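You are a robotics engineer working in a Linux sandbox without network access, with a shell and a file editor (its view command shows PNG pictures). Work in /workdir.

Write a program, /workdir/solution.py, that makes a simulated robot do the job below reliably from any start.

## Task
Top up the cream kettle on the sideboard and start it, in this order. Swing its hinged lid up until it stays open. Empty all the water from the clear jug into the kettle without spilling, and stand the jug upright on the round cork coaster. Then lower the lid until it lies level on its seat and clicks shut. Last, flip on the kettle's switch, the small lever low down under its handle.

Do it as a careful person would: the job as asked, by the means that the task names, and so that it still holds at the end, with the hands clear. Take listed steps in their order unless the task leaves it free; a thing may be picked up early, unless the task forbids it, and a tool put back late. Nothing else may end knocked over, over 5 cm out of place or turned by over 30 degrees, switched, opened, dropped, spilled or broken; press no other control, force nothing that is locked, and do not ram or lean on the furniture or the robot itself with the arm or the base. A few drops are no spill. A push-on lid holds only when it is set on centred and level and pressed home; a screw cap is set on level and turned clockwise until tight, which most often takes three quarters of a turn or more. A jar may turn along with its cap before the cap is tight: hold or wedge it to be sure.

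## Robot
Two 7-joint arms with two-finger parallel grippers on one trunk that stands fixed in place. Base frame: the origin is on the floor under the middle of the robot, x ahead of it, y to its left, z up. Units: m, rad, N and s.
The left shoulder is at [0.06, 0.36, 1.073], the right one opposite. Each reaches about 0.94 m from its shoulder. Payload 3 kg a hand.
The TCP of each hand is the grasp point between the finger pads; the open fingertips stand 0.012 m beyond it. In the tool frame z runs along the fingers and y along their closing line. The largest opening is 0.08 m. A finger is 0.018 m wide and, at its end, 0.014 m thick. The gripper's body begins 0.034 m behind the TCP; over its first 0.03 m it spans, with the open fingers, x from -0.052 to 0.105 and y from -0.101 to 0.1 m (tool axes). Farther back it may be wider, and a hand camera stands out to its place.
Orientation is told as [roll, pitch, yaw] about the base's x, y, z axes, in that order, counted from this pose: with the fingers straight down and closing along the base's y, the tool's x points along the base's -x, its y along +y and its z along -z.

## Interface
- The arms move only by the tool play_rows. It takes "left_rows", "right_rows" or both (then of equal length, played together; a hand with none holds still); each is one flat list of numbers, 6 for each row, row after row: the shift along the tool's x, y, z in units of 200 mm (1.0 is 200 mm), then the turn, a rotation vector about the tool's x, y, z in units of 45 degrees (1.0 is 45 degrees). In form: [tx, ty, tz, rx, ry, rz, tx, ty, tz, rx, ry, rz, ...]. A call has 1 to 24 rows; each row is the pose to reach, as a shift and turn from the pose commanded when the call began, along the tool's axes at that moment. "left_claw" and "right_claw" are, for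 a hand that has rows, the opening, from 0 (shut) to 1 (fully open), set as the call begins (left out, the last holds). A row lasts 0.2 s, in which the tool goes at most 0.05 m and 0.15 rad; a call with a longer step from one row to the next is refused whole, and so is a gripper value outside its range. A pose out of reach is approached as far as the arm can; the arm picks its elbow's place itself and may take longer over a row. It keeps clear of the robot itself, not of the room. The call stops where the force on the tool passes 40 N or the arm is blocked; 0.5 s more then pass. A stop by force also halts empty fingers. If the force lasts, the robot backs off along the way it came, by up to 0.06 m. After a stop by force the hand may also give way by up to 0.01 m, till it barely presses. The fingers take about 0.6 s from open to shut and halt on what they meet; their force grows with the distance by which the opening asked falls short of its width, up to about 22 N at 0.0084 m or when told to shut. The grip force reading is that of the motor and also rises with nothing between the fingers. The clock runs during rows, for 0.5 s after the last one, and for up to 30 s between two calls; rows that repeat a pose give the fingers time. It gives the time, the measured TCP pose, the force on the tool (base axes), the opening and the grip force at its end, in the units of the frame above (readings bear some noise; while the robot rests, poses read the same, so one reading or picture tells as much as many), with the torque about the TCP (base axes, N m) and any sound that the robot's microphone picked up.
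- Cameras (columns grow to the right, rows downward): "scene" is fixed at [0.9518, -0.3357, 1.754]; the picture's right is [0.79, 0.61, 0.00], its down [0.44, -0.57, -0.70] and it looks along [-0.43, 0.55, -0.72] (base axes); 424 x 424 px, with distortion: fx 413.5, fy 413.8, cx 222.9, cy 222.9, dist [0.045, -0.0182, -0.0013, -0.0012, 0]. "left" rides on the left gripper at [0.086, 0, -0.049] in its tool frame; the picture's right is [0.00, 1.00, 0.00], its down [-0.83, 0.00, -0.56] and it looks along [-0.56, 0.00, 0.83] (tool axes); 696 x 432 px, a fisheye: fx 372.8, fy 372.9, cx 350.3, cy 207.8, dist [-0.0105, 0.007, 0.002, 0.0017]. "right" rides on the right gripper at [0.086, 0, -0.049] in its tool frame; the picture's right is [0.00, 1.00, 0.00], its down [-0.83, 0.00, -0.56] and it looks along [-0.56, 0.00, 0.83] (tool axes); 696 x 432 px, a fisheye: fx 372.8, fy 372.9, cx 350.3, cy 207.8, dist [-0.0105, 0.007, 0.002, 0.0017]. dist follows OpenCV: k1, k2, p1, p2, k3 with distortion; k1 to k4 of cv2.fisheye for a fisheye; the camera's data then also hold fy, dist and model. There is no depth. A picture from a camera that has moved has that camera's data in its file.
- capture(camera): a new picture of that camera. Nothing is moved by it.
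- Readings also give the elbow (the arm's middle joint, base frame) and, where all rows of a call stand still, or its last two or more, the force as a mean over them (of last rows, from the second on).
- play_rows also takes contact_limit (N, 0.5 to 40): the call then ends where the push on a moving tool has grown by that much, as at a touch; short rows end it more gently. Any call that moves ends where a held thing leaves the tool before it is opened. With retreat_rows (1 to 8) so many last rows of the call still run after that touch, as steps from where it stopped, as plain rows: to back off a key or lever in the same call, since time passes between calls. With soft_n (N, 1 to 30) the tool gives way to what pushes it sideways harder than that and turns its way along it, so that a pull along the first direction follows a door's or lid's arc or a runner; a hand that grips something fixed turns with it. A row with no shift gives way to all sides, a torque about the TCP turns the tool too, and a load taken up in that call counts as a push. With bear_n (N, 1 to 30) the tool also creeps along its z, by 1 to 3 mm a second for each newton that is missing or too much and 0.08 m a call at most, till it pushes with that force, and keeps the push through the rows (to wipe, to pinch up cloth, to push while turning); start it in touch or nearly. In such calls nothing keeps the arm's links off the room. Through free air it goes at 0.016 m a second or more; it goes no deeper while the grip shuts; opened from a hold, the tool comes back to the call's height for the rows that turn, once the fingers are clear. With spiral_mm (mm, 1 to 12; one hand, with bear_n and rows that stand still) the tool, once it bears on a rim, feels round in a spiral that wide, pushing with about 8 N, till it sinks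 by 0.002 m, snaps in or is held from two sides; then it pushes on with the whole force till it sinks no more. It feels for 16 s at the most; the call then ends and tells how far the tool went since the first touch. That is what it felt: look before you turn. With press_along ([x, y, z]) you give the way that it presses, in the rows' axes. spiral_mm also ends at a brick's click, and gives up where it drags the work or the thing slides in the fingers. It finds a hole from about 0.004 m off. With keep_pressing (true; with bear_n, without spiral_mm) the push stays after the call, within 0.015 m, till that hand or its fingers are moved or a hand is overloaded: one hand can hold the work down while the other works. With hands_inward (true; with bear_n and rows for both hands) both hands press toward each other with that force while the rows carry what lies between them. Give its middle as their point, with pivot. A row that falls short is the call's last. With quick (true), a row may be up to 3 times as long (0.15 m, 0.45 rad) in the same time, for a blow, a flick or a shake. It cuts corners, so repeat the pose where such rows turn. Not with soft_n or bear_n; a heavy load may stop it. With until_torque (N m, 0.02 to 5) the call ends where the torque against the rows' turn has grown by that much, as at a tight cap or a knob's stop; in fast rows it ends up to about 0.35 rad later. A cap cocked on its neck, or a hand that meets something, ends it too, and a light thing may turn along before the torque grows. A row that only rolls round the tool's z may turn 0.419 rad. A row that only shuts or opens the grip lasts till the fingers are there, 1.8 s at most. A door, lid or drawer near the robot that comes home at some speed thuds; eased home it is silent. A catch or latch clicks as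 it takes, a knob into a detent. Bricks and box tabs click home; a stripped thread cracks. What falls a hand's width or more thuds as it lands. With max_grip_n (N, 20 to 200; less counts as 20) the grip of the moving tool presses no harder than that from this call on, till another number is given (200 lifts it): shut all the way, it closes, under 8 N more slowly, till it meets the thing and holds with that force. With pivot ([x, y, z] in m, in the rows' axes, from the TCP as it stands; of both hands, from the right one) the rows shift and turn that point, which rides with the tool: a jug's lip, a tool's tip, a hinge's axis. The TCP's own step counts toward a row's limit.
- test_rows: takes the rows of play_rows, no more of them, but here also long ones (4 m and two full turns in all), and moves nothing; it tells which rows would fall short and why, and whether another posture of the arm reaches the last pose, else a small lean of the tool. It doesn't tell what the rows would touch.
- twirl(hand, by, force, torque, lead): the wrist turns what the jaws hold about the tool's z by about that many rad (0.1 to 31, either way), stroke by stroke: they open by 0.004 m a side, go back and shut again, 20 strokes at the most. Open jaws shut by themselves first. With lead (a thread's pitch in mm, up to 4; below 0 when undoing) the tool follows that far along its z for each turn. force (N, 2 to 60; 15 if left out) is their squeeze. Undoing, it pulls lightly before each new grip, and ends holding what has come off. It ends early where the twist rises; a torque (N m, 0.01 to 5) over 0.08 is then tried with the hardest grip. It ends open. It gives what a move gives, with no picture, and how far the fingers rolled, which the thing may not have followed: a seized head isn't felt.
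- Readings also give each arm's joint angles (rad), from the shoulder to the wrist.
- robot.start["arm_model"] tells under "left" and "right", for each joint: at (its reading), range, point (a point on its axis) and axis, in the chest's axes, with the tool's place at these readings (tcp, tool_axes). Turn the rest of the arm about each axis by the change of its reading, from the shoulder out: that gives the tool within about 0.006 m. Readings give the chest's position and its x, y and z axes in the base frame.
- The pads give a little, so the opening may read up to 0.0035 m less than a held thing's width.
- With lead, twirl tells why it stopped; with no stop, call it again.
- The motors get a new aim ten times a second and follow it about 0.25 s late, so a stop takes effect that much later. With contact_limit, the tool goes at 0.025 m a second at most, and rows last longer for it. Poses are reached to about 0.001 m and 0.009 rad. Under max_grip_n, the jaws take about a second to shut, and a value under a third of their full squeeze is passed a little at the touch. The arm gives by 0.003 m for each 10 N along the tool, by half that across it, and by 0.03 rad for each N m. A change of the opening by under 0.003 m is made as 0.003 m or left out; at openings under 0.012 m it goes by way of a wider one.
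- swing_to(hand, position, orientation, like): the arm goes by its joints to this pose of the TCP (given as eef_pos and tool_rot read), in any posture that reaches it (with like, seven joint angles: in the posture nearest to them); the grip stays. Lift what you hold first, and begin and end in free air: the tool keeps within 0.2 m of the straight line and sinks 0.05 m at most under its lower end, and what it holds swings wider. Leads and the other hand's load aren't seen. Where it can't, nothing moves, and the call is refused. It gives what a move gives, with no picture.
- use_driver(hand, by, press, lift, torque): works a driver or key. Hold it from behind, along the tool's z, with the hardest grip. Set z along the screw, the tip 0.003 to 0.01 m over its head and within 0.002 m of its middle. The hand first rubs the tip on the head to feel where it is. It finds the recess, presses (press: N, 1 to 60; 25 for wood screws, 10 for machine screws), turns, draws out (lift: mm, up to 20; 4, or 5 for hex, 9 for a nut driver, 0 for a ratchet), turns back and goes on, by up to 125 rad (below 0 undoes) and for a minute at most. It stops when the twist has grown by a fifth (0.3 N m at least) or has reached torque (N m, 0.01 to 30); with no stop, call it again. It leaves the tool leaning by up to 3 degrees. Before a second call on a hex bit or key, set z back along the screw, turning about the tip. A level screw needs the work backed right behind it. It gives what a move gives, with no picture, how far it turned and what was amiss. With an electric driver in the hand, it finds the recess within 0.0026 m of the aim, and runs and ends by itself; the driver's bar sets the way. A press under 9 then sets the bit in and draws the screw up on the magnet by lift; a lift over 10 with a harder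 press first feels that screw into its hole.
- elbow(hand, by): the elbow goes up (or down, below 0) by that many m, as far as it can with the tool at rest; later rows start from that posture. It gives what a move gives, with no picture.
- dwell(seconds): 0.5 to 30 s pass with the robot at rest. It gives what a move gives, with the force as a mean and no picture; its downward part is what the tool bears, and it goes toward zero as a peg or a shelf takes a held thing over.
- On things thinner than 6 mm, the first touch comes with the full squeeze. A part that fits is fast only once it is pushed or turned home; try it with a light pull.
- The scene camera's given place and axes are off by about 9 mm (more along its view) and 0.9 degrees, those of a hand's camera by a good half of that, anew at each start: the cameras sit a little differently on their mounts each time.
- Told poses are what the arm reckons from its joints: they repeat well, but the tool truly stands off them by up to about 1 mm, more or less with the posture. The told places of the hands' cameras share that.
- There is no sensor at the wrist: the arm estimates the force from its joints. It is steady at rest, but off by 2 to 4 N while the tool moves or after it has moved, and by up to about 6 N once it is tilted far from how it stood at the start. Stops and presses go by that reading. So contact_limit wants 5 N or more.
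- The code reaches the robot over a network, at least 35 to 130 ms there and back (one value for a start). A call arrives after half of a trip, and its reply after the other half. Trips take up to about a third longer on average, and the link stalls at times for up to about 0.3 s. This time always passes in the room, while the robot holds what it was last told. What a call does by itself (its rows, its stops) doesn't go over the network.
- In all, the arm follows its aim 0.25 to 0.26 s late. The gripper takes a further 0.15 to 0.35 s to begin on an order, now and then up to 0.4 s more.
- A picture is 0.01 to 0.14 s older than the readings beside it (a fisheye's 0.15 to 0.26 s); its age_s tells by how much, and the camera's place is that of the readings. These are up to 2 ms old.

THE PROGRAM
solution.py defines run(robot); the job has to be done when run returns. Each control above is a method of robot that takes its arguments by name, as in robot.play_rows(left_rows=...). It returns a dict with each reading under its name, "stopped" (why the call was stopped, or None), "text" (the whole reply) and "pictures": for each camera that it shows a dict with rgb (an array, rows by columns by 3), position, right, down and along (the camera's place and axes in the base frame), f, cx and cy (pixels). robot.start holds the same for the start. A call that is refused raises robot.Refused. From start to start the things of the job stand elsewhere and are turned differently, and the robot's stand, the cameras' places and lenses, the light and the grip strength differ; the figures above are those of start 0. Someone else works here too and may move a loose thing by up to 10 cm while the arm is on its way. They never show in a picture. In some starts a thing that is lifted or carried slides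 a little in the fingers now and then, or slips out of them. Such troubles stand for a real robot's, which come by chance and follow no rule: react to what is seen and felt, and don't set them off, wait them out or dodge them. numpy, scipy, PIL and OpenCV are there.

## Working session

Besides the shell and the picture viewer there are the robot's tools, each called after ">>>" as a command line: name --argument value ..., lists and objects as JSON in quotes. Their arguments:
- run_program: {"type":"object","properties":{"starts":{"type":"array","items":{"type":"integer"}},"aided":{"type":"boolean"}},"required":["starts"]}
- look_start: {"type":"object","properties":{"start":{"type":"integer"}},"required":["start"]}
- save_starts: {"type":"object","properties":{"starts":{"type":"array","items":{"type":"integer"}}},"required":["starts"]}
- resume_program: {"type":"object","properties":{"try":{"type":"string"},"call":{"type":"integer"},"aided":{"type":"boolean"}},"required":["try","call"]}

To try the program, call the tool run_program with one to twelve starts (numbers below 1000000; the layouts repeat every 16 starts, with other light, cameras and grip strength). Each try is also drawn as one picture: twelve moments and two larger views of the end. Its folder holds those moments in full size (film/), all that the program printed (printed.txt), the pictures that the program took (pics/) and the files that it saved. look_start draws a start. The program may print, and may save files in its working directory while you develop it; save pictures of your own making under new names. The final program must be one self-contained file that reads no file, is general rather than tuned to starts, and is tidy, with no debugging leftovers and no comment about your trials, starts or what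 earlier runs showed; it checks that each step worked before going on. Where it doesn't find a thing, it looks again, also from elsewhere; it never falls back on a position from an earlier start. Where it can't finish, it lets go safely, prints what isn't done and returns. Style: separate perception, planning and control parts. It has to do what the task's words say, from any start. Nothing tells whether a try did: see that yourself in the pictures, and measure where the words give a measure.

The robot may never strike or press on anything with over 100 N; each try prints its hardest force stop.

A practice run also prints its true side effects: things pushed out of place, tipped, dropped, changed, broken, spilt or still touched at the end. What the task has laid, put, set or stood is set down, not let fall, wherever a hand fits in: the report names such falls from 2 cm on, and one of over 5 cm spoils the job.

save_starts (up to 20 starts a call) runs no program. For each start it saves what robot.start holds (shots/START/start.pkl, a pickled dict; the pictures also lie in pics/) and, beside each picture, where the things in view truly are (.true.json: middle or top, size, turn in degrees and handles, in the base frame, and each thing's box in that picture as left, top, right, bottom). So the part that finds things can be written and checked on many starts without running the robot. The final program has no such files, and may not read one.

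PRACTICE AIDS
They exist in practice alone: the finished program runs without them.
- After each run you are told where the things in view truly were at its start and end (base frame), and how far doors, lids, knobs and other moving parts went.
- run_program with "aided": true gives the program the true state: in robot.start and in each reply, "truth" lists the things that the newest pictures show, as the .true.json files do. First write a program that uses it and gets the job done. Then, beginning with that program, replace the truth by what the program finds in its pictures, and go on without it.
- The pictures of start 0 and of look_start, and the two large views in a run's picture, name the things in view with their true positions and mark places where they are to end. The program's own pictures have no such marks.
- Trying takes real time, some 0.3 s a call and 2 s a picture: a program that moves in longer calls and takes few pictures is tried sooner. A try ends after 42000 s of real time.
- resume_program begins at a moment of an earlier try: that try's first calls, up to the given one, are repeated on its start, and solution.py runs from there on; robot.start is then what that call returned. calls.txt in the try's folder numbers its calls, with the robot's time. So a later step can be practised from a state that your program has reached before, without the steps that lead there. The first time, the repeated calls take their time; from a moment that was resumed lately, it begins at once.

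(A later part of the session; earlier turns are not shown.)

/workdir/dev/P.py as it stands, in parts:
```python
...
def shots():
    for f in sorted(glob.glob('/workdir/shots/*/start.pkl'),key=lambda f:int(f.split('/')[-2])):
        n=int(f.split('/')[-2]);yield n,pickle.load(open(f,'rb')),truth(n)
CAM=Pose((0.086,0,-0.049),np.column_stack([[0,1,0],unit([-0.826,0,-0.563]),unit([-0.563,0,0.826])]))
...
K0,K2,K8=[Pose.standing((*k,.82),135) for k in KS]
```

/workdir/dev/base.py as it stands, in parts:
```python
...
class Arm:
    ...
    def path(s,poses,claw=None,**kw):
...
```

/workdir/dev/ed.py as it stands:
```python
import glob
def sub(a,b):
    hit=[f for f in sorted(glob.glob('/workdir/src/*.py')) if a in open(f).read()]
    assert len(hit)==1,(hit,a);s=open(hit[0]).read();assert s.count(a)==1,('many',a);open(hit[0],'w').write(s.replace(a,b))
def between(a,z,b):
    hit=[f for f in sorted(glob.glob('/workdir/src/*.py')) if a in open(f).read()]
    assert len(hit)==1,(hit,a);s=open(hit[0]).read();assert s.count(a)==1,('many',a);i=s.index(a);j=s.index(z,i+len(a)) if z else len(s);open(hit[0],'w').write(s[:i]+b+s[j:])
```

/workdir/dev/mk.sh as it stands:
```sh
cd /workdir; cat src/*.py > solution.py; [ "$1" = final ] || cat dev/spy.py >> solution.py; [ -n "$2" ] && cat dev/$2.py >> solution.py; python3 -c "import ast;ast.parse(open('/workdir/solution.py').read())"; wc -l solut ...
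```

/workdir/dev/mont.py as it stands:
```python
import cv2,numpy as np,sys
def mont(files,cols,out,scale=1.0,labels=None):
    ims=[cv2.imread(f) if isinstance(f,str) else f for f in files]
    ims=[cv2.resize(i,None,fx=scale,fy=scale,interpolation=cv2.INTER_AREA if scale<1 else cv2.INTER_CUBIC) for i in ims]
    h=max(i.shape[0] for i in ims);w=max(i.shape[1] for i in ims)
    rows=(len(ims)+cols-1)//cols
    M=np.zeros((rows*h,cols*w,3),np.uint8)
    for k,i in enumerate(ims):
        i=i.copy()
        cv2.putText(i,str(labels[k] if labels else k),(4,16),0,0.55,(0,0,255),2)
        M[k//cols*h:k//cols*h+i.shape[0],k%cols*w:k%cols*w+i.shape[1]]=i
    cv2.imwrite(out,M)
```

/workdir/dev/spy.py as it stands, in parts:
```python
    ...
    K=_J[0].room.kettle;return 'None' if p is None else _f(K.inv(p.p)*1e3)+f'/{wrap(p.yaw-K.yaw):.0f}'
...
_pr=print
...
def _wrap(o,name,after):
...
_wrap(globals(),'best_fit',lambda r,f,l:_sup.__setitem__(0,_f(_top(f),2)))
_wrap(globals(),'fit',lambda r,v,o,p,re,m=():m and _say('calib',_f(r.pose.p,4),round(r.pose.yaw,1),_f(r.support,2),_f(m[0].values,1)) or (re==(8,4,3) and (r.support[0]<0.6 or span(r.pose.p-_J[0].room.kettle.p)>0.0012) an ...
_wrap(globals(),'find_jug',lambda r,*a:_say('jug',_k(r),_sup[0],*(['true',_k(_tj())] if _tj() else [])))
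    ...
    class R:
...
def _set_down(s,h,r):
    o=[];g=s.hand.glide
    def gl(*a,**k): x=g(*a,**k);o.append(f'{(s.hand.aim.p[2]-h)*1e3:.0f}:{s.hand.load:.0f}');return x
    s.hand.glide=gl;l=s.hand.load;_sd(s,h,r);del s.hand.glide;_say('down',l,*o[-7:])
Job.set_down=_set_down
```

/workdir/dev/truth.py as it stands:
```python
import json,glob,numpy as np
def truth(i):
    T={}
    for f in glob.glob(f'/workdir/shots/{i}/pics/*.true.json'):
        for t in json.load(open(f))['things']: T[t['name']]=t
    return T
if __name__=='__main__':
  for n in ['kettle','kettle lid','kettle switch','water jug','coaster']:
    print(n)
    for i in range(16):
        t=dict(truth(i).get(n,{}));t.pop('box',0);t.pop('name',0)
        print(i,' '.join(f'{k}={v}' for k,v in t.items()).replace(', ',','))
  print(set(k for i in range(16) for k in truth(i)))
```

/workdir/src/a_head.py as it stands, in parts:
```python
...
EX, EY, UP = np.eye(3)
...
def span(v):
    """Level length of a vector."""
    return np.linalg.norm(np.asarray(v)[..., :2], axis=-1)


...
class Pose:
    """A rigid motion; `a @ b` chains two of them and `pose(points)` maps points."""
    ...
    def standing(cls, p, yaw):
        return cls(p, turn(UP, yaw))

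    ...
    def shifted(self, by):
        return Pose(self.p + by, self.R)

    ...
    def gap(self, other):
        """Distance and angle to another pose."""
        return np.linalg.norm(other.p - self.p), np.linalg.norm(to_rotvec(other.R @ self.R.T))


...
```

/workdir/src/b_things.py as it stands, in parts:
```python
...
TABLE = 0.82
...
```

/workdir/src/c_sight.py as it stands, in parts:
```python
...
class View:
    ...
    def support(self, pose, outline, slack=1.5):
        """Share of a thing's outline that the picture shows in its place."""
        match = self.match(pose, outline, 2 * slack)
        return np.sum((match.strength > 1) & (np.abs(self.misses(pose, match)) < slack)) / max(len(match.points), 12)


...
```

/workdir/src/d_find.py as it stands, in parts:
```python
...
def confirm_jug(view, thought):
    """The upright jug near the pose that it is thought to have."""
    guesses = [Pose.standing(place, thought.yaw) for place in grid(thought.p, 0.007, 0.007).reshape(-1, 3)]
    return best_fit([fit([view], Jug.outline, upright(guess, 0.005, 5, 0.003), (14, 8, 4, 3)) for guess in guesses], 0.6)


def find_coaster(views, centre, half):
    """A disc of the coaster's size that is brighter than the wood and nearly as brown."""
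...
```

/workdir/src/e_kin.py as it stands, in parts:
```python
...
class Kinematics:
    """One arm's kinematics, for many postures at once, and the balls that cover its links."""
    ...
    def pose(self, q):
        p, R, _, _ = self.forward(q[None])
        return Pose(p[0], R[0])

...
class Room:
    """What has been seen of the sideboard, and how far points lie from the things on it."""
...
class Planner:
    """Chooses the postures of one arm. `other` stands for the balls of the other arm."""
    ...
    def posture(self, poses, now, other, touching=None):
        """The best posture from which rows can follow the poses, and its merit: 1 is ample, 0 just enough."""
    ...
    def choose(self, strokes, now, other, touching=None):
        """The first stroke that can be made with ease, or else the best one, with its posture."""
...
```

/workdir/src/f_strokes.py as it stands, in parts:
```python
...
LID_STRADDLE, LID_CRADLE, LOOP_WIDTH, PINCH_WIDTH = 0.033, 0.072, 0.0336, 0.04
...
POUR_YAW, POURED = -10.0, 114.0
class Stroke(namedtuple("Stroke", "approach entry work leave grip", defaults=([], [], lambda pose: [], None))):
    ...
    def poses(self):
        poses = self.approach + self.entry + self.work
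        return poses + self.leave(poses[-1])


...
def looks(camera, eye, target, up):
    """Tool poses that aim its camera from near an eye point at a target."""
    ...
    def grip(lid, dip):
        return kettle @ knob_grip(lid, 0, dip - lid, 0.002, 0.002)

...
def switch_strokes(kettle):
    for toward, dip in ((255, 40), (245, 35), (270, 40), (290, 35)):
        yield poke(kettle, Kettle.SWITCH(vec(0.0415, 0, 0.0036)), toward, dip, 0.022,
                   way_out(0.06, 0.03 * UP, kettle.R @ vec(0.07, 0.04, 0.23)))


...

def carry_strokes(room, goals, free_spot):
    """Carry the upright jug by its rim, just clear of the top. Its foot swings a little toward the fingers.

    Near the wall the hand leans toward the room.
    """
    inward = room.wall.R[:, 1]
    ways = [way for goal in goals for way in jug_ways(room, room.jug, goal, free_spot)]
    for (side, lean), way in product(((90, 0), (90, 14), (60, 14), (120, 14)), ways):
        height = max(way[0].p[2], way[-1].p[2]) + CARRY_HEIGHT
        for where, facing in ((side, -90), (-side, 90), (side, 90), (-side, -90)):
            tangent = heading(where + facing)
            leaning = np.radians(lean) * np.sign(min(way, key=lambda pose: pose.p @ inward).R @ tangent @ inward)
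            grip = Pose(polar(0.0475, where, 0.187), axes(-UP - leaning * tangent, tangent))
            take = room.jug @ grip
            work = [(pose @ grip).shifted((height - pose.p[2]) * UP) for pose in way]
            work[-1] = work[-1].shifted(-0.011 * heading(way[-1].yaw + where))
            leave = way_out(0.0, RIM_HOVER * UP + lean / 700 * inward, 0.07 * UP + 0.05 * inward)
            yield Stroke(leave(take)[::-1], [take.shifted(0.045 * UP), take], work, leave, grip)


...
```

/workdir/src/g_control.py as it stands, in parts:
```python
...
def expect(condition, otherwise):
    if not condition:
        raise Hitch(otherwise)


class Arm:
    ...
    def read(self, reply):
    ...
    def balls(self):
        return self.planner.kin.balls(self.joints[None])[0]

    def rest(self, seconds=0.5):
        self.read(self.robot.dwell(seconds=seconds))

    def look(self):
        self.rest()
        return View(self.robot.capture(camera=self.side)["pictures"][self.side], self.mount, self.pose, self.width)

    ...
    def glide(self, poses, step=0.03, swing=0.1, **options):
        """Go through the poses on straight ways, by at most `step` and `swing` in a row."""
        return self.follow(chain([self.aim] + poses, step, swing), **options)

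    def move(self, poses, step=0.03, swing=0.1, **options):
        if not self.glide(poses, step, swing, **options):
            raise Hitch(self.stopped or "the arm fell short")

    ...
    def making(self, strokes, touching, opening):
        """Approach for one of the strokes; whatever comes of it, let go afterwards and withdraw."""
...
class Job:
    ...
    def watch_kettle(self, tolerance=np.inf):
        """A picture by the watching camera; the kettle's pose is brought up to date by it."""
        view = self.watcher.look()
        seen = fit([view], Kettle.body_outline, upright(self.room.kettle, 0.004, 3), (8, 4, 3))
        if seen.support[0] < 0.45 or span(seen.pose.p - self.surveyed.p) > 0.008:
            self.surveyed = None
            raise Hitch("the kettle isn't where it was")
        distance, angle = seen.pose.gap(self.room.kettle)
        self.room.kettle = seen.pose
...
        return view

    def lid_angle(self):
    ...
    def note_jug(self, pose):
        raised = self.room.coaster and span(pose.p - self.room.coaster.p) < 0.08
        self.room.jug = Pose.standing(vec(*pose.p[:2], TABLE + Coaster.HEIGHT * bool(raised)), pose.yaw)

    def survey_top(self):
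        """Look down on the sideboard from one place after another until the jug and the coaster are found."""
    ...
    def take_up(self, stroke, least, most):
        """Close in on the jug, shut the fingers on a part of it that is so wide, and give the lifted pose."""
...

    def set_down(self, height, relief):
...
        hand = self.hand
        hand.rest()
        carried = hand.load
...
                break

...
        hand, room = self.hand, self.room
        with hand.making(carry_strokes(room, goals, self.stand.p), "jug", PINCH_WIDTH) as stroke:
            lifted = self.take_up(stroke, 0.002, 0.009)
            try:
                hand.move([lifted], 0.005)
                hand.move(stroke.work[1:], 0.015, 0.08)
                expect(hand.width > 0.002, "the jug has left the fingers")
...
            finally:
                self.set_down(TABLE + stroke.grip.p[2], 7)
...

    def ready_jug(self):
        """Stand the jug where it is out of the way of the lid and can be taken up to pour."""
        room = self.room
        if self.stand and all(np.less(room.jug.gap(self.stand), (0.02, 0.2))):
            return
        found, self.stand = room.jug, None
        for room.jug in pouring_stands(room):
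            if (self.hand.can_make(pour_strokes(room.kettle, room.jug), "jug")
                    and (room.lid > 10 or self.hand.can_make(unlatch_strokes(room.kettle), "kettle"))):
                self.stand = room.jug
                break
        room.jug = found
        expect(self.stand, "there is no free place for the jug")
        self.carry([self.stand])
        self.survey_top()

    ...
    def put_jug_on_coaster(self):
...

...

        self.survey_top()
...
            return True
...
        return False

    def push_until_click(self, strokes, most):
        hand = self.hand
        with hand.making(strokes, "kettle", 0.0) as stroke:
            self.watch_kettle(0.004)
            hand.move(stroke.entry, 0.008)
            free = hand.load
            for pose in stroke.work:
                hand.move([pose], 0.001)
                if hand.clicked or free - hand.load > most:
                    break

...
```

View /workdir/dev/a.png

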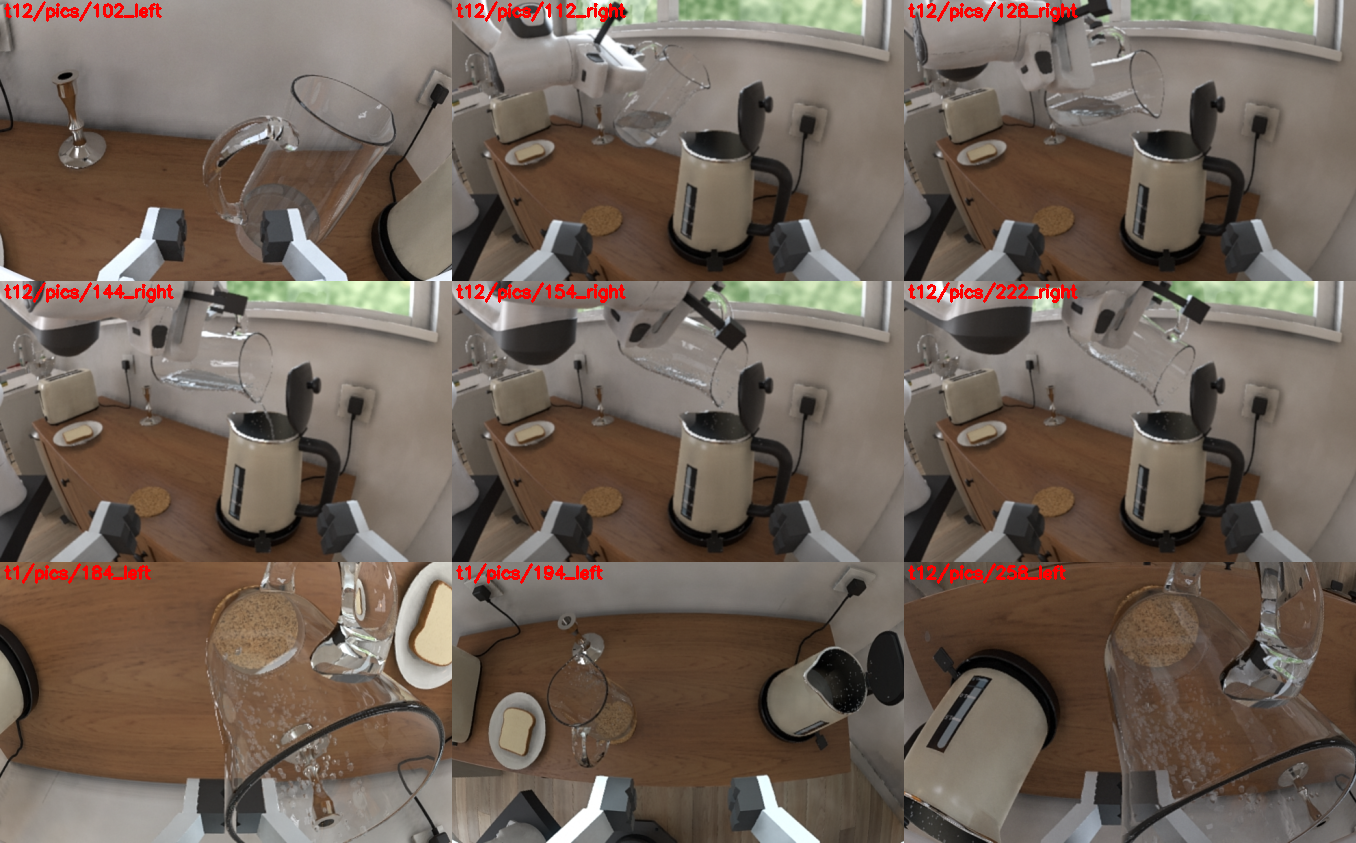

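```bash
cd /workdir/dev && cat > /tmp/e.py <<'EOF'
import sys;sys.path.insert(0,'/workdir/dev')
from ed import *
sub("(14, 8, 4, 3)) for guess in guesses], 0.75)","(14, 8, 4, 3)) for guess in guesses], 0.6)")
sub("(14, 8, 4, 3)) for guess in guesses], 0.65)","(14, 8, 4, 3)) for guess in guesses], 0.6)")
sub("RIM_HOVER, CARRY_HEIGHT = 0.08, 0.025","RIM_HOVER, CARRY_HEIGHT = 0.08, 0.036")
sub("def carry_strokes(room, goals, free_spot, swing):","def carry_strokes(room, goals, free_spot):")
sub("work[-1].shifted(-swing * heading","work[-1].shifted(-0.011 * heading")
sub("Its foot hangs nearer to the fingers by `swing`.","Its foot swings a little toward the fingers.")
between('''        distance, angle = seen.pose.gap(self.room.kettle)''','''        return view
''','''        distance, angle = seen.pose.gap(self.room.kettle)
        self.room.kettle = seen.pose
        expect(distance + 0.03 * angle < tolerance, "the kettle has shifted")
''')
between('''    def set_down(''','''    def ready_jug''','''    def set_down(self, height, relief):
        """Sink step by step until the top takes so many N off the hand, as it should by this height."""
        hand = self.hand
        hand.rest()
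        carried = hand.load
        while hand.width > 0.002 and carried - hand.load < relief and hand.aim.p[2] > height - 0.01:
            if not hand.glide([hand.aim.shifted(-0.0035 * UP)], 0.002):
                break

    def carry(self, goals, still_wanted=lambda: True):
        """Carry the jug to one of the goals, or back again if that is no longer wanted when it gets there."""
        hand, room = self.hand, self.room
        with hand.making(carry_strokes(room, goals, self.stand.p), "jug", PINCH_WIDTH) as stroke:
            lifted = self.take_up(stroke, 0.002, 0.009)
            try:
                hand.move([lifted], 0.005)
                hand.move(stroke.work[1:], 0.015, 0.08)
                expect(hand.width > 0.002, "the jug has left the fingers")
                if not still_wanted():
                    hand.move(stroke.work[-2::-1], 0.015, 0.08)
            finally:
                self.set_down(TABLE + stroke.grip.p[2], 7)
                self.note_jug(hand.aim @ stroke.grip.inv)

''')
between('''        def over_coaster(goal):''','''    def push_until_click''','''        def coaster_below():
            return find_coaster([self.hand.look()], room.coaster.p, 0.015, 0.35)

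        self.survey_top()
        if span(room.jug.p - room.coaster.p) < 0.015:
            return True
        self.carry([Pose.standing(room.coaster.p, room.wall.yaw + turned) for turned in (90, 135, 45)], coaster_below)
        return False

''')
sub('''            return find_coaster([self.hand.look()], room.coaster.p, 0.015, 0.35)
''','''            seen = find_coaster([self.hand.look()], room.coaster.p, 0.13)
            return not seen or span(seen.p - room.coaster.p) < 0.015
''')
EOF
python3 /tmp/e.py; python3 - <<'EOF'
s=open('spy.py').read()
s=s.replace("o.append(f'{(s.hand.aim.p[2]-h)*1e3:.0f}:{s.hand.load:.1f}')","o.append(f'{(s.hand.aim.p[2]-h)*1e3:.0f}:{s.hand.load:.0f}')").replace("_say('down',l,*o)","_say('down',l,*o[-7:])").replace("r.support[0]<0.7 or","r.support[0]<0.6 or").replace(">0.001) and",">0.0012) and")
s=s.replace("def _say(*a): print(f'{_clock[0]:.0f}',*a)","""_log=open('log.txt','w')
def _say(*a): _pr(f'{_clock[0]:.0f}',*a,file=_log,flush=True)
_pr=print
def print(*a): _say(*a);_pr(f'{_clock[0]:.0f}',*a)""")
open('spy.py','w').write(s)
EOF
sh mk.sh
```

```text
1472 solution.py
```

>>> run_program --starts '[19,21,23,24,26,27,29,30,31]'

```text
start 19: the program ran to its end; ended at 441 s after 276 calls; force stops 0; side effects: none; picture: runs/030_start19/film.png
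truly, at the start (base frame, m): kettle lid middle [0.827, 0.175, 1.035], turned to -0.0 degrees (shut 0.0, open 82.0); water jug middle [0.542, 0.298, 0.925], turned -142.0 degrees; kettle middle [0.846, 0.155, 0.934], turned -45.0 degrees; coaster middle [0.512, 0.513, 0.823], turned 107.0 degrees; kettle switch middle [0.795, 0.07, 0.858], turned to 0.0 degrees (shut 0.0, open 14.0)
truly, at the end (base frame, m): kettle lid middle [0.827, 0.175, 1.035], turned to -0.0 degrees (shut 0.0, open 82.0); water jug middle [0.493, 0.499, 0.931], turned -135.0 degrees; kettle middle [0.846, 0.155, 0.934], turned -45.0 degrees; coaster middle [0.511, 0.514, 0.823], turned 107.0 degrees; kettle switch middle [0.796, 0.07, 0.858], turned to 0.0 degrees (shut 0.0, open 14.0); kettle base middle [0.824, 0.177, 0.831], turned -45.0 degrees
truly, parts that move: kettle lid turns from 0 (shut) to 82 (open) degrees: -0 at the start, -0 to 81.8 on the way, -0 at the end; kettle switch turns from 0 (shut) to 14 (open) degrees: 0 at the start, 0 to 0 on the way, 0 at the end; top sideboard drawer slides from 0 (shut) to 318 (open) mm: 0 at the start, 0 to 0 on the way, 0 at the end
366 Hitch: the arm can't get there
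377 Hitch: the arm can't get there
386 Hitch: the arm can't get there
396 Hitch: the arm can't get there
406 Hitch: the arm can't get there
417 Hitch: the arm can't get there
426 Hitch: the arm can't get there
437 Hitch: the arm can't get there
441 Not done: switch the kettle on.

start 21: the program ran to its end; ended at 418 s after 242 calls; force stops 0; side effects: none; picture: runs/030_start21/film.png
truly, at the start (base frame, m): kettle lid middle [0.862, 0.14, 1.035], turned to -0.0 degrees (shut 0.0, open 82.0); water jug middle [0.585, 0.302, 0.925], turned -2.0 degrees; kettle middle [0.881, 0.12, 0.934], turned -45.0 degrees; coaster middle [0.518, 0.507, 0.823], turned -159.0 degrees; kettle switch middle [0.83, 0.035, 0.858], turned to 0.0 degrees (shut 0.0, open 14.0)
truly, at the end (base frame, m): kettle lid middle [0.862, 0.139, 1.035], turned to -0.0 degrees (shut 0.0, open 82.0); water jug middle [0.499, 0.491, 0.931], turned -135.0 degrees; kettle middle [0.882, 0.119, 0.934], turned -44.0 degrees; coaster middle [0.518, 0.507, 0.823], turned -159.0 degrees; kettle switch middle [0.832, 0.034, 0.849], turned to 14.0 degrees (shut 0.0, open 14.0); kettle base middle [0.859, 0.142, 0.831], turned -45.0 degrees
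truly, parts that move: kettle lid turns from 0 (shut) to 82 (open) degrees: -0 at the start, -0 to 82 on the way, -0 at the end; kettle switch turns from 0 (shut) to 14 (open) degrees: 0 at the start, 0 to 14 on the way, 14 at the end; top sideboard drawer slides from 0 (shut) to 318 (open) mm: 0 at the start, 0 to 0 on the way, 0 at the end; right sideboard door turns from 0 (shut) to 108 (open) degrees: 0 at the start, 0 to 0 on the way, 0 at the end
418 The kettle is topped up, shut and switched on.

start 23: the program ran to its end; ended at 429 s after 272 calls; force stops 0; side effects: none; picture: runs/030_start23/film.png
truly, at the start (base frame, m): kettle lid middle [0.827, 0.176, 1.035], turned to -0.0 degrees (shut 0.0, open 82.0); water jug middle [0.616, 0.268, 0.925], turned -16.0 degrees; kettle middle [0.846, 0.155, 0.934], turned -45.0 degrees; coaster middle [0.449, 0.446, 0.823], turned 94.0 degrees; kettle switch middle [0.795, 0.07, 0.858], turned to 0.0 degrees (shut 0.0, open 14.0)
truly, at the end (base frame, m): kettle lid middle [0.828, 0.178, 1.035], turned to -0.0 degrees (shut 0.0, open 82.0); water jug middle [0.433, 0.435, 0.931], turned -139.0 degrees; kettle middle [0.847, 0.158, 0.934], turned -44.0 degrees; coaster middle [0.448, 0.447, 0.823], turned 93.0 degrees; kettle switch middle [0.797, 0.072, 0.858], turned to 0.0 degrees (shut 0.0, open 14.0); kettle base middle [0.824, 0.178, 0.831], turned -45.0 degrees
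truly, parts that move: kettle lid turns from 0 (shut) to 82 (open) degrees: -0 at the start, -0 to 81.8 on the way, -0 at the end; kettle switch turns from 0 (shut) to 14 (open) degrees: 0 at the start, 0 to 0 on the way, 0 at the end; top sideboard drawer slides from 0 (shut) to 318 (open) mm: 0 at the start, 0 to 0 on the way, 0 at the end
357 Hitch: the arm can't get there
368 Hitch: the arm can't get there
378 Hitch: the arm can't get there
387 Hitch: the arm can't get there
397 Hitch: the arm can't get there
406 Hitch: the arm can't get there
416 Hitch: the arm can't get there
425 Hitch: the arm can't get there
429 Not done: switch the kettle on.

start 24: the program ran to its end; ended at 437 s after 270 calls; force stops 0; side effects: none; picture: runs/030_start24/film.png
truly, at the start (base frame, m): kettle lid middle [0.862, 0.211, 1.035], turned to -0.0 degrees (shut 0.0, open 82.0); water jug middle [0.636, 0.407, 0.925], turned 3.0 degrees; kettle middle [0.881, 0.191, 0.934], turned -45.0 degrees; coaster middle [0.46, 0.52, 0.823], turned -115.0 degrees; kettle switch middle [0.83, 0.105, 0.858], turned to 0.0 degrees (shut 0.0, open 14.0)
truly, at the end (base frame, m): kettle lid middle [0.862, 0.21, 1.035], turned to -0.0 degrees (shut 0.0, open 82.0); water jug middle [0.443, 0.504, 0.931], turned -133.0 degrees; kettle middle [0.881, 0.19, 0.934], turned -44.0 degrees; coaster middle [0.46, 0.52, 0.823], turned -115.0 degrees; kettle switch middle [0.831, 0.104, 0.858], turned to 0.0 degrees (shut 0.0, open 14.0); kettle base middle [0.859, 0.213, 0.831], turned -45.0 degrees
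truly, parts that move: kettle lid turns from 0 (shut) to 82 (open) degrees: -0 at the start, -0 to 81.8 on the way, -0 at the end; kettle switch turns from 0 (shut) to 14 (open) degrees: 0 at the start, 0 to 0 on the way, 0 at the end; top sideboard drawer slides from 0 (shut) to 318 (open) mm: 0 at the start, 0 to 0 on the way, 0 at the end
364 Hitch: the arm can't get there
375 Hitch: the arm can't get there
384 Hitch: the arm can't get there
394 Hitch: the arm can't get there
403 Hitch: the arm can't get there
413 Hitch: the arm can't get there
422 Hitch: the arm can't get there
433 Hitch: the arm can't get there
437 Not done: switch the kettle on.

start 26: the program ran to its end; ended at 415 s after 238 calls; force stops 0; side effects: none; picture: runs/030_start26/film.png
truly, at the start (base frame, m): kettle lid middle [0.862, 0.14, 1.035], turned to -0.0 degrees (shut 0.0, open 82.0); water jug middle [0.752, 0.42, 0.925], turned -90.0 degrees; kettle middle [0.881, 0.12, 0.934], turned -45.0 degrees; coaster middle [0.525, 0.497, 0.823], turned -137.0 degrees; kettle switch middle [0.83, 0.035, 0.858], turned to 0.0 degrees (shut 0.0, open 14.0)
truly, at the end (base frame, m): kettle lid middle [0.863, 0.139, 1.035], turned to -0.0 degrees (shut 0.0, open 82.0); water jug middle [0.507, 0.483, 0.931], turned -140.0 degrees; kettle middle [0.883, 0.119, 0.934], turned -45.0 degrees; coaster middle [0.525, 0.497, 0.823], turned -137.0 degrees; kettle switch middle [0.832, 0.035, 0.849], turned to 14.0 degrees (shut 0.0, open 14.0); kettle base middle [0.859, 0.142, 0.831], turned -45.0 degrees
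truly, parts that move: kettle lid turns from 0 (shut) to 82 (open) degrees: -0 at the start, -0 to 82 on the way, -0 at the end; kettle switch turns from 0 (shut) to 14 (open) degrees: 0 at the start, 0 to 14 on the way, 14 at the end; top sideboard drawer slides from 0 (shut) to 318 (open) mm: 0 at the start, 0 to 0 on the way, 0 at the end; right sideboard door turns from 0 (shut) to 108 (open) degrees: 0 at the start, 0 to 0 on the way, 0 at the end
415 The kettle is topped up, shut and switched on.

start 27: the program ran to its end; ended at 428 s after 272 calls; force stops 0; side effects: none; picture: runs/030_start27/film.png
truly, at the start (base frame, m): kettle lid middle [0.827, 0.176, 1.035], turned to -0.0 degrees (shut 0.0, open 82.0); water jug middle [0.593, 0.29, 0.925], turned -134.0 degrees; kettle middle [0.846, 0.155, 0.934], turned -45.0 degrees; coaster middle [0.53, 0.441, 0.823], turned 40.0 degrees; kettle switch middle [0.795, 0.07, 0.858], turned to 0.0 degrees (shut 0.0, open 14.0)
truly, at the end (base frame, m): kettle lid middle [0.829, 0.176, 1.035], turned to -0.0 degrees (shut 0.0, open 82.0); water jug middle [0.512, 0.427, 0.931], turned -141.0 degrees; kettle middle [0.848, 0.156, 0.934], turned -45.0 degrees; coaster middle [0.53, 0.442, 0.823], turned 40.0 degrees; kettle switch middle [0.797, 0.071, 0.858], turned to 0.0 degrees (shut 0.0, open 14.0); kettle base middle [0.824, 0.178, 0.831], turned -45.0 degrees
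truly, parts that move: kettle lid turns from 0 (shut) to 82 (open) degrees: -0 at the start, -0 to 81.8 on the way, -0 at the end; kettle switch turns from 0 (shut) to 14 (open) degrees: 0 at the start, 0 to 0 on the way, 0 at the end; top sideboard drawer slides from 0 (shut) to 318 (open) mm: 0 at the start, 0 to 0 on the way, 0 at the end
354 Hitch: the arm can't get there
364 Hitch: the arm can't get there
375 Hitch: the arm can't get there
386 Hitch: the arm can't get there
395 Hitch: the arm can't get there
405 Hitch: the arm can't get there
416 Hitch: the arm can't get there
425 Hitch: the arm can't get there
428 Not done: switch the kettle on.

start 29: the program ran to its end; ended at 446 s after 281 calls; force stops 0; side effects: none; picture: runs/030_start29/film.png
truly, at the start (base frame, m): kettle lid middle [0.862, 0.14, 1.035], turned to -0.0 degrees (shut 0.0, open 82.0); water jug middle [0.642, 0.223, 0.925], turned -16.0 degrees; kettle middle [0.881, 0.12, 0.934], turned -45.0 degrees; coaster middle [0.485, 0.42, 0.823], turned 171.0 degrees; kettle switch middle [0.83, 0.035, 0.858], turned to 0.0 degrees (shut 0.0, open 14.0)
truly, at the end (base frame, m): kettle lid middle [0.864, 0.142, 1.035], turned to -0.0 degrees (shut 0.0, open 82.0); water jug middle [0.47, 0.408, 0.931], turned -141.0 degrees; kettle middle [0.883, 0.122, 0.934], turned -45.0 degrees; coaster middle [0.484, 0.42, 0.823], turned 171.0 degrees; kettle switch middle [0.832, 0.036, 0.858], turned to 0.0 degrees (shut 0.0, open 14.0); kettle base middle [0.859, 0.142, 0.831], turned -45.0 degrees
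truly, parts that move: kettle lid turns from 0 (shut) to 82 (open) degrees: -0 at the start, -0 to 82 on the way, -0 at the end; kettle switch turns from 0 (shut) to 14 (open) degrees: 0 at the start, 0 to 0 on the way, 0 at the end; top sideboard drawer slides from 0 (shut) to 318 (open) mm: 0 at the start, 0 to 0 on the way, 0 at the end
371 Hitch: the arm can't get there
381 Hitch: the arm can't get there
391 Hitch: the arm can't get there
402 Hitch: the arm can't get there
412 Hitch: the arm can't get there
423 Hitch: the arm can't get there
432 Hitch: the arm can't get there
442 Hitch: the arm can't get there
446 Not done: switch the kettle on.

start 30: the program ran to its end; ended at 380 s after 229 calls; force stops 0; side effects: none; picture: runs/030_start30/film.png
truly, at the start (base frame, m): kettle lid middle [0.862, 0.14, 1.035], turned to -0.0 degrees (shut 0.0, open 82.0); water jug middle [0.552, 0.367, 0.925], turned -175.0 degrees; kettle middle [0.881, 0.12, 0.934], turned -45.0 degrees; coaster middle [0.65, 0.547, 0.823], turned 117.0 degrees; kettle switch middle [0.83, 0.035, 0.858], turned to 0.0 degrees (shut 0.0, open 14.0)
truly, at the end (base frame, m): kettle lid middle [0.863, 0.141, 1.035], turned to -0.0 degrees (shut 0.0, open 82.0); water jug middle [0.629, 0.544, 0.931], turned -180.0 degrees; kettle middle [0.882, 0.12, 0.934], turned -45.0 degrees; kettle switch middle [0.831, 0.036, 0.849], turned to 14.0 degrees (shut 0.0, open 14.0); kettle base middle [0.859, 0.142, 0.831], turned -45.0 degrees
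truly, parts that move: kettle lid turns from 0 (shut) to 82 (open) degrees: -0 at the start, -0 to 81.9 on the way, -0 at the end; kettle switch turns from 0 (shut) to 14 (open) degrees: 0 at the start, 0 to 14 on the way, 14 at the end; top sideboard drawer slides from 0 (shut) to 318 (open) mm: 0 at the start, 0 to 0 on the way, 0 at the end; right sideboard door turns from 0 (shut) to 108 (open) degrees: 0 at the start, 0 to 0 on the way, 0 at the end
380 The kettle is topped up, shut and switched on.

start 31: the program ran to its end; ended at 392 s after 229 calls; force stops 0; side effects: none; picture: runs/030_start31/film.png
truly, at the start (base frame, m): kettle lid middle [0.862, 0.211, 1.035], turned to -0.0 degrees (shut 0.0, open 82.0); water jug middle [0.709, 0.385, 0.925], turned 40.0 degrees; kettle middle [0.881, 0.191, 0.934], turned -45.0 degrees; coaster middle [0.547, 0.514, 0.823], turned -89.0 degrees; kettle switch middle [0.83, 0.105, 0.858], turned to 0.0 degrees (shut 0.0, open 14.0)
truly, at the end (base frame, m): kettle lid middle [0.863, 0.212, 1.035], turned to -0.0 degrees (shut 0.0, open 82.0); water jug middle [0.534, 0.499, 0.931], turned -138.0 degrees; kettle middle [0.883, 0.192, 0.934], turned -45.0 degrees; coaster middle [0.546, 0.514, 0.823], turned -89.0 degrees; kettle switch middle [0.832, 0.107, 0.849], turned to 14.0 degrees (shut 0.0, open 14.0); kettle base middle [0.859, 0.213, 0.831], turned -45.0 degrees
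truly, parts that move: kettle lid turns from 0 (shut) to 82 (open) degrees: -0 at the start, -0 to 81.9 on the way, -0 at the end; kettle switch turns from 0 (shut) to 14 (open) degrees: 0 at the start, 0 to 14 on the way, 14 at the end; top sideboard drawer slides from 0 (shut) to 318 (open) mm: 0 at the start, 0 to 0 on the way, 0 at the end; right sideboard door turns from 0 (shut) to 108 (open) degrees: 0 at the start, 0 to 0 on the way, 0 at the end
392 The kettle is topped up, shut and switched on.
```

```bash
cd /workdir/dev; cat > sum.sh <<'EOF'
#!/bin/bash
# compact summary of logs
for d in /workdir/runs/$1*; do echo "== $(basename $d)"; python3 - $d/log.txt <<'EOP'
import sys,re
o=[];held=[]
for l in open(sys.argv[1]):
    w=l.split()
    if w[1]=='held':
        held.append('None' if w[2]=='None' else f"{w[3]}[{w[7].rsplit(',',1)[0]}]z{w[9].split(',')[2]}w{float(w[12])*1e3:.0f}" );continue
    if held: o.append('H '+' '.join(held if len(held)!=9 else held[:1]+held[5:6]+held[-2:]));held=[]
    if w[1]=='down': o.append('down '+w[2]+' '+' '.join(w[-3:]))
    elif w[1]=='lid': o.append('lid'+w[2])
    elif w[1]=='lamp': o.append('lamp'+w[2])
    elif w[1] in('jug','cjug','coaster'):
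        s=float(w[3].split(',')[0]) if len(w)>3 else 0
        if s<(0.78 if w[1]!='coaster' else 0.52): o.append(' '.join(w[1:4]))
    elif w[1]=='grip': o.append('g%.1f'%(float(w[2])*1e3))
    elif w[1]=='!' and 'click' in l: o.append('click'+w[4])
    elif w[1] in('>>','calib','The'): pass
    else: o.append(' '.join(w[1:])[:110])
print(' | '.join(dict.fromkeys(o) if len(o)>45 else o))
EOP
done
EOF
bash sum.sh 030; cat > t17.py <<'EOF'
from P import *
n,S,T=next(shots())
for K in (K0,K2,K8):
    room=Room();room.kettle=K;room.wall=K@Pose((0,-.248,0))
    ch=Pose(S['chest position']);L,R=[Planner(Kinematics(S['arm_model'][h],ch),room) for h in('left','right')]
    ql,qr=np.array(S['left_joint angles']),np.array(S['right_joint angles'])
    far=np.full((len(L.kin.RADII),3),9.)
    for e,t in (((-.15,.34,.38),(.08,0,.2)),((-.3,.4,.4),(0,0,.12)),(None,None)):
        O=R.kin.balls(R.choose(looks(CAM,K(e),K(t),UP),qr,far)[1][None])[0] if e else far
        print(e,[round(float(L.posture(s.poses(),ql,O,'kettle')[1]),2) for s in switch_strokes(K)])
EOF
python3 t17.py
```

```text
== 030_start19
REFUSED it found no way there; nothing moved | REFUSED it found no way there; nothing moved | lid-0.2 | g5.0 | down 10.2 8:9 4:8 1:2 | g22.9 | lid2.8 | g22.7 | lid81.0 | lid81.0 | g15.8 | H 43[41,-23]z124w15 87[27,-3]z124w15 104[23,0]z124w15 114[23,-2]z123w15 | down 5.9 -2:-9 -6:-10 -9:-18 | g5.0 | down 6.5 14:7 10:6 7:-2 | lid81.5 | lid2.6 | click-14.1 | lid-0.0 | lamp0.26 | Hitch: the arm can't get there | lamp0.25 | Hitch: the arm can't get there | lamp0.26 | Hitch: the arm can't get there | lamp0.24 | Hitch: the arm can't get there | lamp0.26 | Hitch: the arm can't get there | lamp0.26 | Hitch: the arm can't get there | lamp0.25 | Hitch: the arm can't get there | coaster 456,-17,5/-135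 0.51,0.36 | lamp0.25 | Hitch: the arm can't get there | Not done: switch the kettle on. | cpu 47
== 030_start21
lid-0.0 | g3.6 | down 11.2 11:11 8:10 4:6 | g22.9 | lid3.0 | g22.9 | lid75.0 | lid82.0 | lid82.0 | g16.1 | H 43[40,-26]z124w15 54[27,-6]z125w15 65[26,-4]z127w15 72[24,0]z124w15 79[26,-2]z125w15 85[25,-1]z125w15 93[27,-4]z125w15 101[22,1]z124w15 110[12,0]z125w16 111[14,-3]z125w16 115[25,-2]z124w16 | down 6.8 3:-2 -1:-4 -4:-10 | g5.2 | down 9.1 14:7 10:5 7:-3 | lid82.0 | lid3.0 | click-9.4 | lid-0.0 | lamp0.36 | click-1.2 | lamp2.17 | cpu 29
== 030_start23
lid-0.0 | g5.4 | down 11.5 11:11 8:7 4:2 | g22.8 | watch 1,-1,0/0 0.95 | lid3.2 | g23.1 | lid81.5 | lid81.5 | g15.9 | H 44[40,-39]z125w16 52[25,-11]z128w14 62[23,-3]z128w14 70[25,3]z129w14 77[25,3]z129w14 84[26,6]z128w14 91[26,1]z127w14 96[19,6]z130w14 106[20,5]z129w15 113[21,-1]z129w15 | down 6.8 1:-6 -2:-8 -6:-11 | g5.1 | down 9.0 17:9 14:8 10:-0 | coaster None 0.43,0.27 | lid81.5 | lid3.2 | click-8.6 | lid0.2 | lamp0.25 | Hitch: the arm can't get there | coaster None 0.44,0.42 | lamp0.24 | Hitch: the arm can't get there | coaster None 0.44,0.44 | lamp0.25 | Hitch: the arm can't get there | coaster None 0.45,0.32 | lamp0.25 | Hitch: the arm can't get there | coaster None 0.44,0.28 | lamp0.27 | Hitch: the arm can't get there | coaster None 0.42,0.26 | lamp0.25 | Hitch: the arm can't get there | coaster None 0.45,0.40 | lamp0.25 | Hitch: the arm can't get there | coaster None 0.29,0.27 | lamp0.25 | Hitch: the arm can't get there | Not done: switch the kettle on. | cpu 49
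== 030_start24
lid-0.2 | g5.2 | down 9.5 15:10 11:8 8:1 | g22.9 | lid3.0 | g22.9 | lid82.0 | lid82.0 | g15.9 | H 45[43,-24]z124w16 86[28,-5]z126w15 103[27,-5]z124w15 111[16,-1]z124w15 | down 5.0 3:-5 -1:-5 -4:-11 | ! left hand out of reach, approa:row 1 (row 1: the arm can't take that pose from this posture; short by 0.0 m  | g5.2 | down 6.5 14:7 10:6 7:-2 | coaster None 0.46,0.39 | lid82.0 | lid3.0 | click-14.1 | lid-0.0 | lamp0.24 | Hitch: the arm can't get there | coaster None 0.45,0.38 | lamp0.25 | Hitch: the arm can't get there | coaster None 0.46,0.35 | lamp0.25 | Hitch: the arm can't get there | coaster None 0.48,0.39 | lamp0.26 | Hitch: the arm can't get there | coaster None 0.48,0.33 | lamp0.26 | Hitch: the arm can't get there | coaster None 0.39,0.36 | lamp0.25 | Hitch: the arm can't get there | lamp0.24 | Hitch: the arm can't get there | coaster 499,54,5/-136 0.51,0.36 | lamp0.25 | Hitch: the arm can't get there | Not done: switch the kettle on. | cpu 47
== 030_start26
REFUSED it found no way there; nothing moved | lid-0.0 | g4.8 | down 10.7 11:10 8:4 4:-1 | g22.7 | watch 1,1,0/0 0.96 | lid3.0 | g22.7 | watch -2,-1,0/0 0.96 | lid75.0 | lid82.0 | lid82.0 | g16.0 | H 43[39,-24]z122w15 87[26,-3]z123w15 104[22,0]z121w15 115[24,-5]z120w15 | down 9.8 3:-4 -0:-4 -4:-9 | ! left hand out of reach, approa:row 1 (row 1: the arm can't take that pose from this posture; short by 0.0 m  | g5.1 | coaster None 0.42,0.31 | down 6.6 17:7 14:6 10:-1 | lid82.0 | lid3.0 | click-11.2 | lid-0.0 | lamp0.28 | click-1.1 | lamp2.24 | cpu 28
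== 030_start27
lid-0.2 | g5.1 | down 9.7 8:10 4:8 1:0 | g22.8 | watch 0,-1,0/-0 0.96 | lid2.8 | g23.1 | watch -1,-1,0/0 0.96 | lid81.0 | lid81.0 | g15.9 | H 44[40,-28]z123w15 86[25,-2]z124w15 103[24,-0]z122w15 114[23,-4]z122w15 | down 6.2 2:-6 -2:-7 -5:-15 | ! left hand out of reach, approa:row 1 (row 1: the arm can't take that pose from this posture; short by 0.0 m  | g4.5 | down 7.2 14:6 10:5 7:-1 | lid81.0 | lid2.8 | click-13.4 | lid-0.4 | lamp0.26 | Hitch: the arm can't get there | lamp0.24 | Hitch: the arm can't get there | lamp0.26 | Hitch: the arm can't get there | lamp0.26 | Hitch: the arm can't get there | lamp0.25 | Hitch: the arm can't get there | lamp0.26 | Hitch: the arm can't get there | lamp0.24 | Hitch: the arm can't get there | lamp0.26 | Hitch: the arm can't get there | Not done: switch the kettle on. | cpu 47
== 030_start29
lid-0.0 | g4.6 | down 10.6 8:12 4:7 1:3 | g22.9 | lid2.6 | g22.9 | watch 0,-1,0/0 0.96 | lid75.0 | lid81.5 | lid81.5 | g15.8 | H 44[42,-30]z126w15 86[25,-1]z126w14 103[26,1]z125w14 112[16,1]z125w15 | down 8.9 -1:-6 -5:-5 -8:-13 | ! left hand out of reach, approa:row 1 (row 1: the arm can't take that pose from this posture; short by 0.0 m  | g4.8 | down 8.4 14:8 10:5 7:-2 | lid81.5 | lid2.8 | click-7.4 | lid-0.0 | lamp0.24 | Hitch: the arm can't get there | lamp0.25 | Hitch: the arm can't get there | lamp0.25 | Hitch: the arm can't get there | lamp0.25 | Hitch: the arm can't get there | lamp0.25 | Hitch: the arm can't get there | lamp0.25 | Hitch: the arm can't get there | coaster 461,70,6/-135 0.50,0.34 | lamp0.25 | Hitch: the arm can't get there | lamp0.25 | Hitch: the arm can't get there | Not done: switch the kettle on. | cpu 48
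== 030_start30
lid-0.0 | g5.3 | down 10.6 8:9 4:5 1:0 | g22.9 | lid3.0 | g22.9 | watch -1,-1,0/0 0.97 | lid81.5 | lid81.5 | g15.8 | H 43[42,-31]z126w16 85[28,-1]z128w14 100[24,1]z128w14 112[16,2]z127w15 | down 8.9 -1:-3 -4:-5 -8:-15 | g5.3 | down 8.0 14:8 10:2 7:-4 | coaster None 0.35,0.33 | lid81.5 | lid3.0 | click-13.1 | lid-0.0 | lamp0.26 | click-0.1 | lamp2.39 | cpu 28
== 030_start31
lid-0.0 | g5.3 | down 12.3 15:13 11:12 8:5 | g23.0 | lid3.2 | g23.0 | lid81.5 | lid81.5 | g16.0 | H 45[41,-29]z127w16 52[20,-9]z129w14 63[26,-5]z130w14 71[24,3]z128w14 78[25,0]z128w14 85[25,1]z127w14 90[20,-1]z128w15 98[23,-0]z126w15 105[10,3]z126w16 113[21,-3]z128w16 | down 8.0 -1:-1 -4:-2 -8:-11 | g5.3 | down 10.9 14:11 10:7 7:-0 | coaster 430,6,6/-135 0.50,0.31 | lid81.5 | lid3.2 | click-11.3 | lid0.2 | lamp0.25 | watch 0,0,0/-0 0.59 | click-1.4 | lamp1.9 | cpu 27
(-0.15, 0.34, 0.38) [0.0, 0.16, 0.0, 0.0]
(-0.3, 0.4, 0.4) [0.82, 0.78, 0.82, 0.0]
None [0.82, 0.78, 0.82, 0.0]
(-0.15, 0.34, 0.38) [0.0, 0.16, 0.0, 0.0]
(-0.3, 0.4, 0.4) [0.82, 0.78, 0.82, 0.0]
None [0.82, 0.78, 0.82, 0.0]
(-0.15, 0.34, 0.38) [0.0, 0.16, 0.0, 0.0]
(-0.3, 0.4, 0.4) [0.82, 0.78, 0.82, 0.0]
None [0.82, 0.78, 0.82, 0.0]
```

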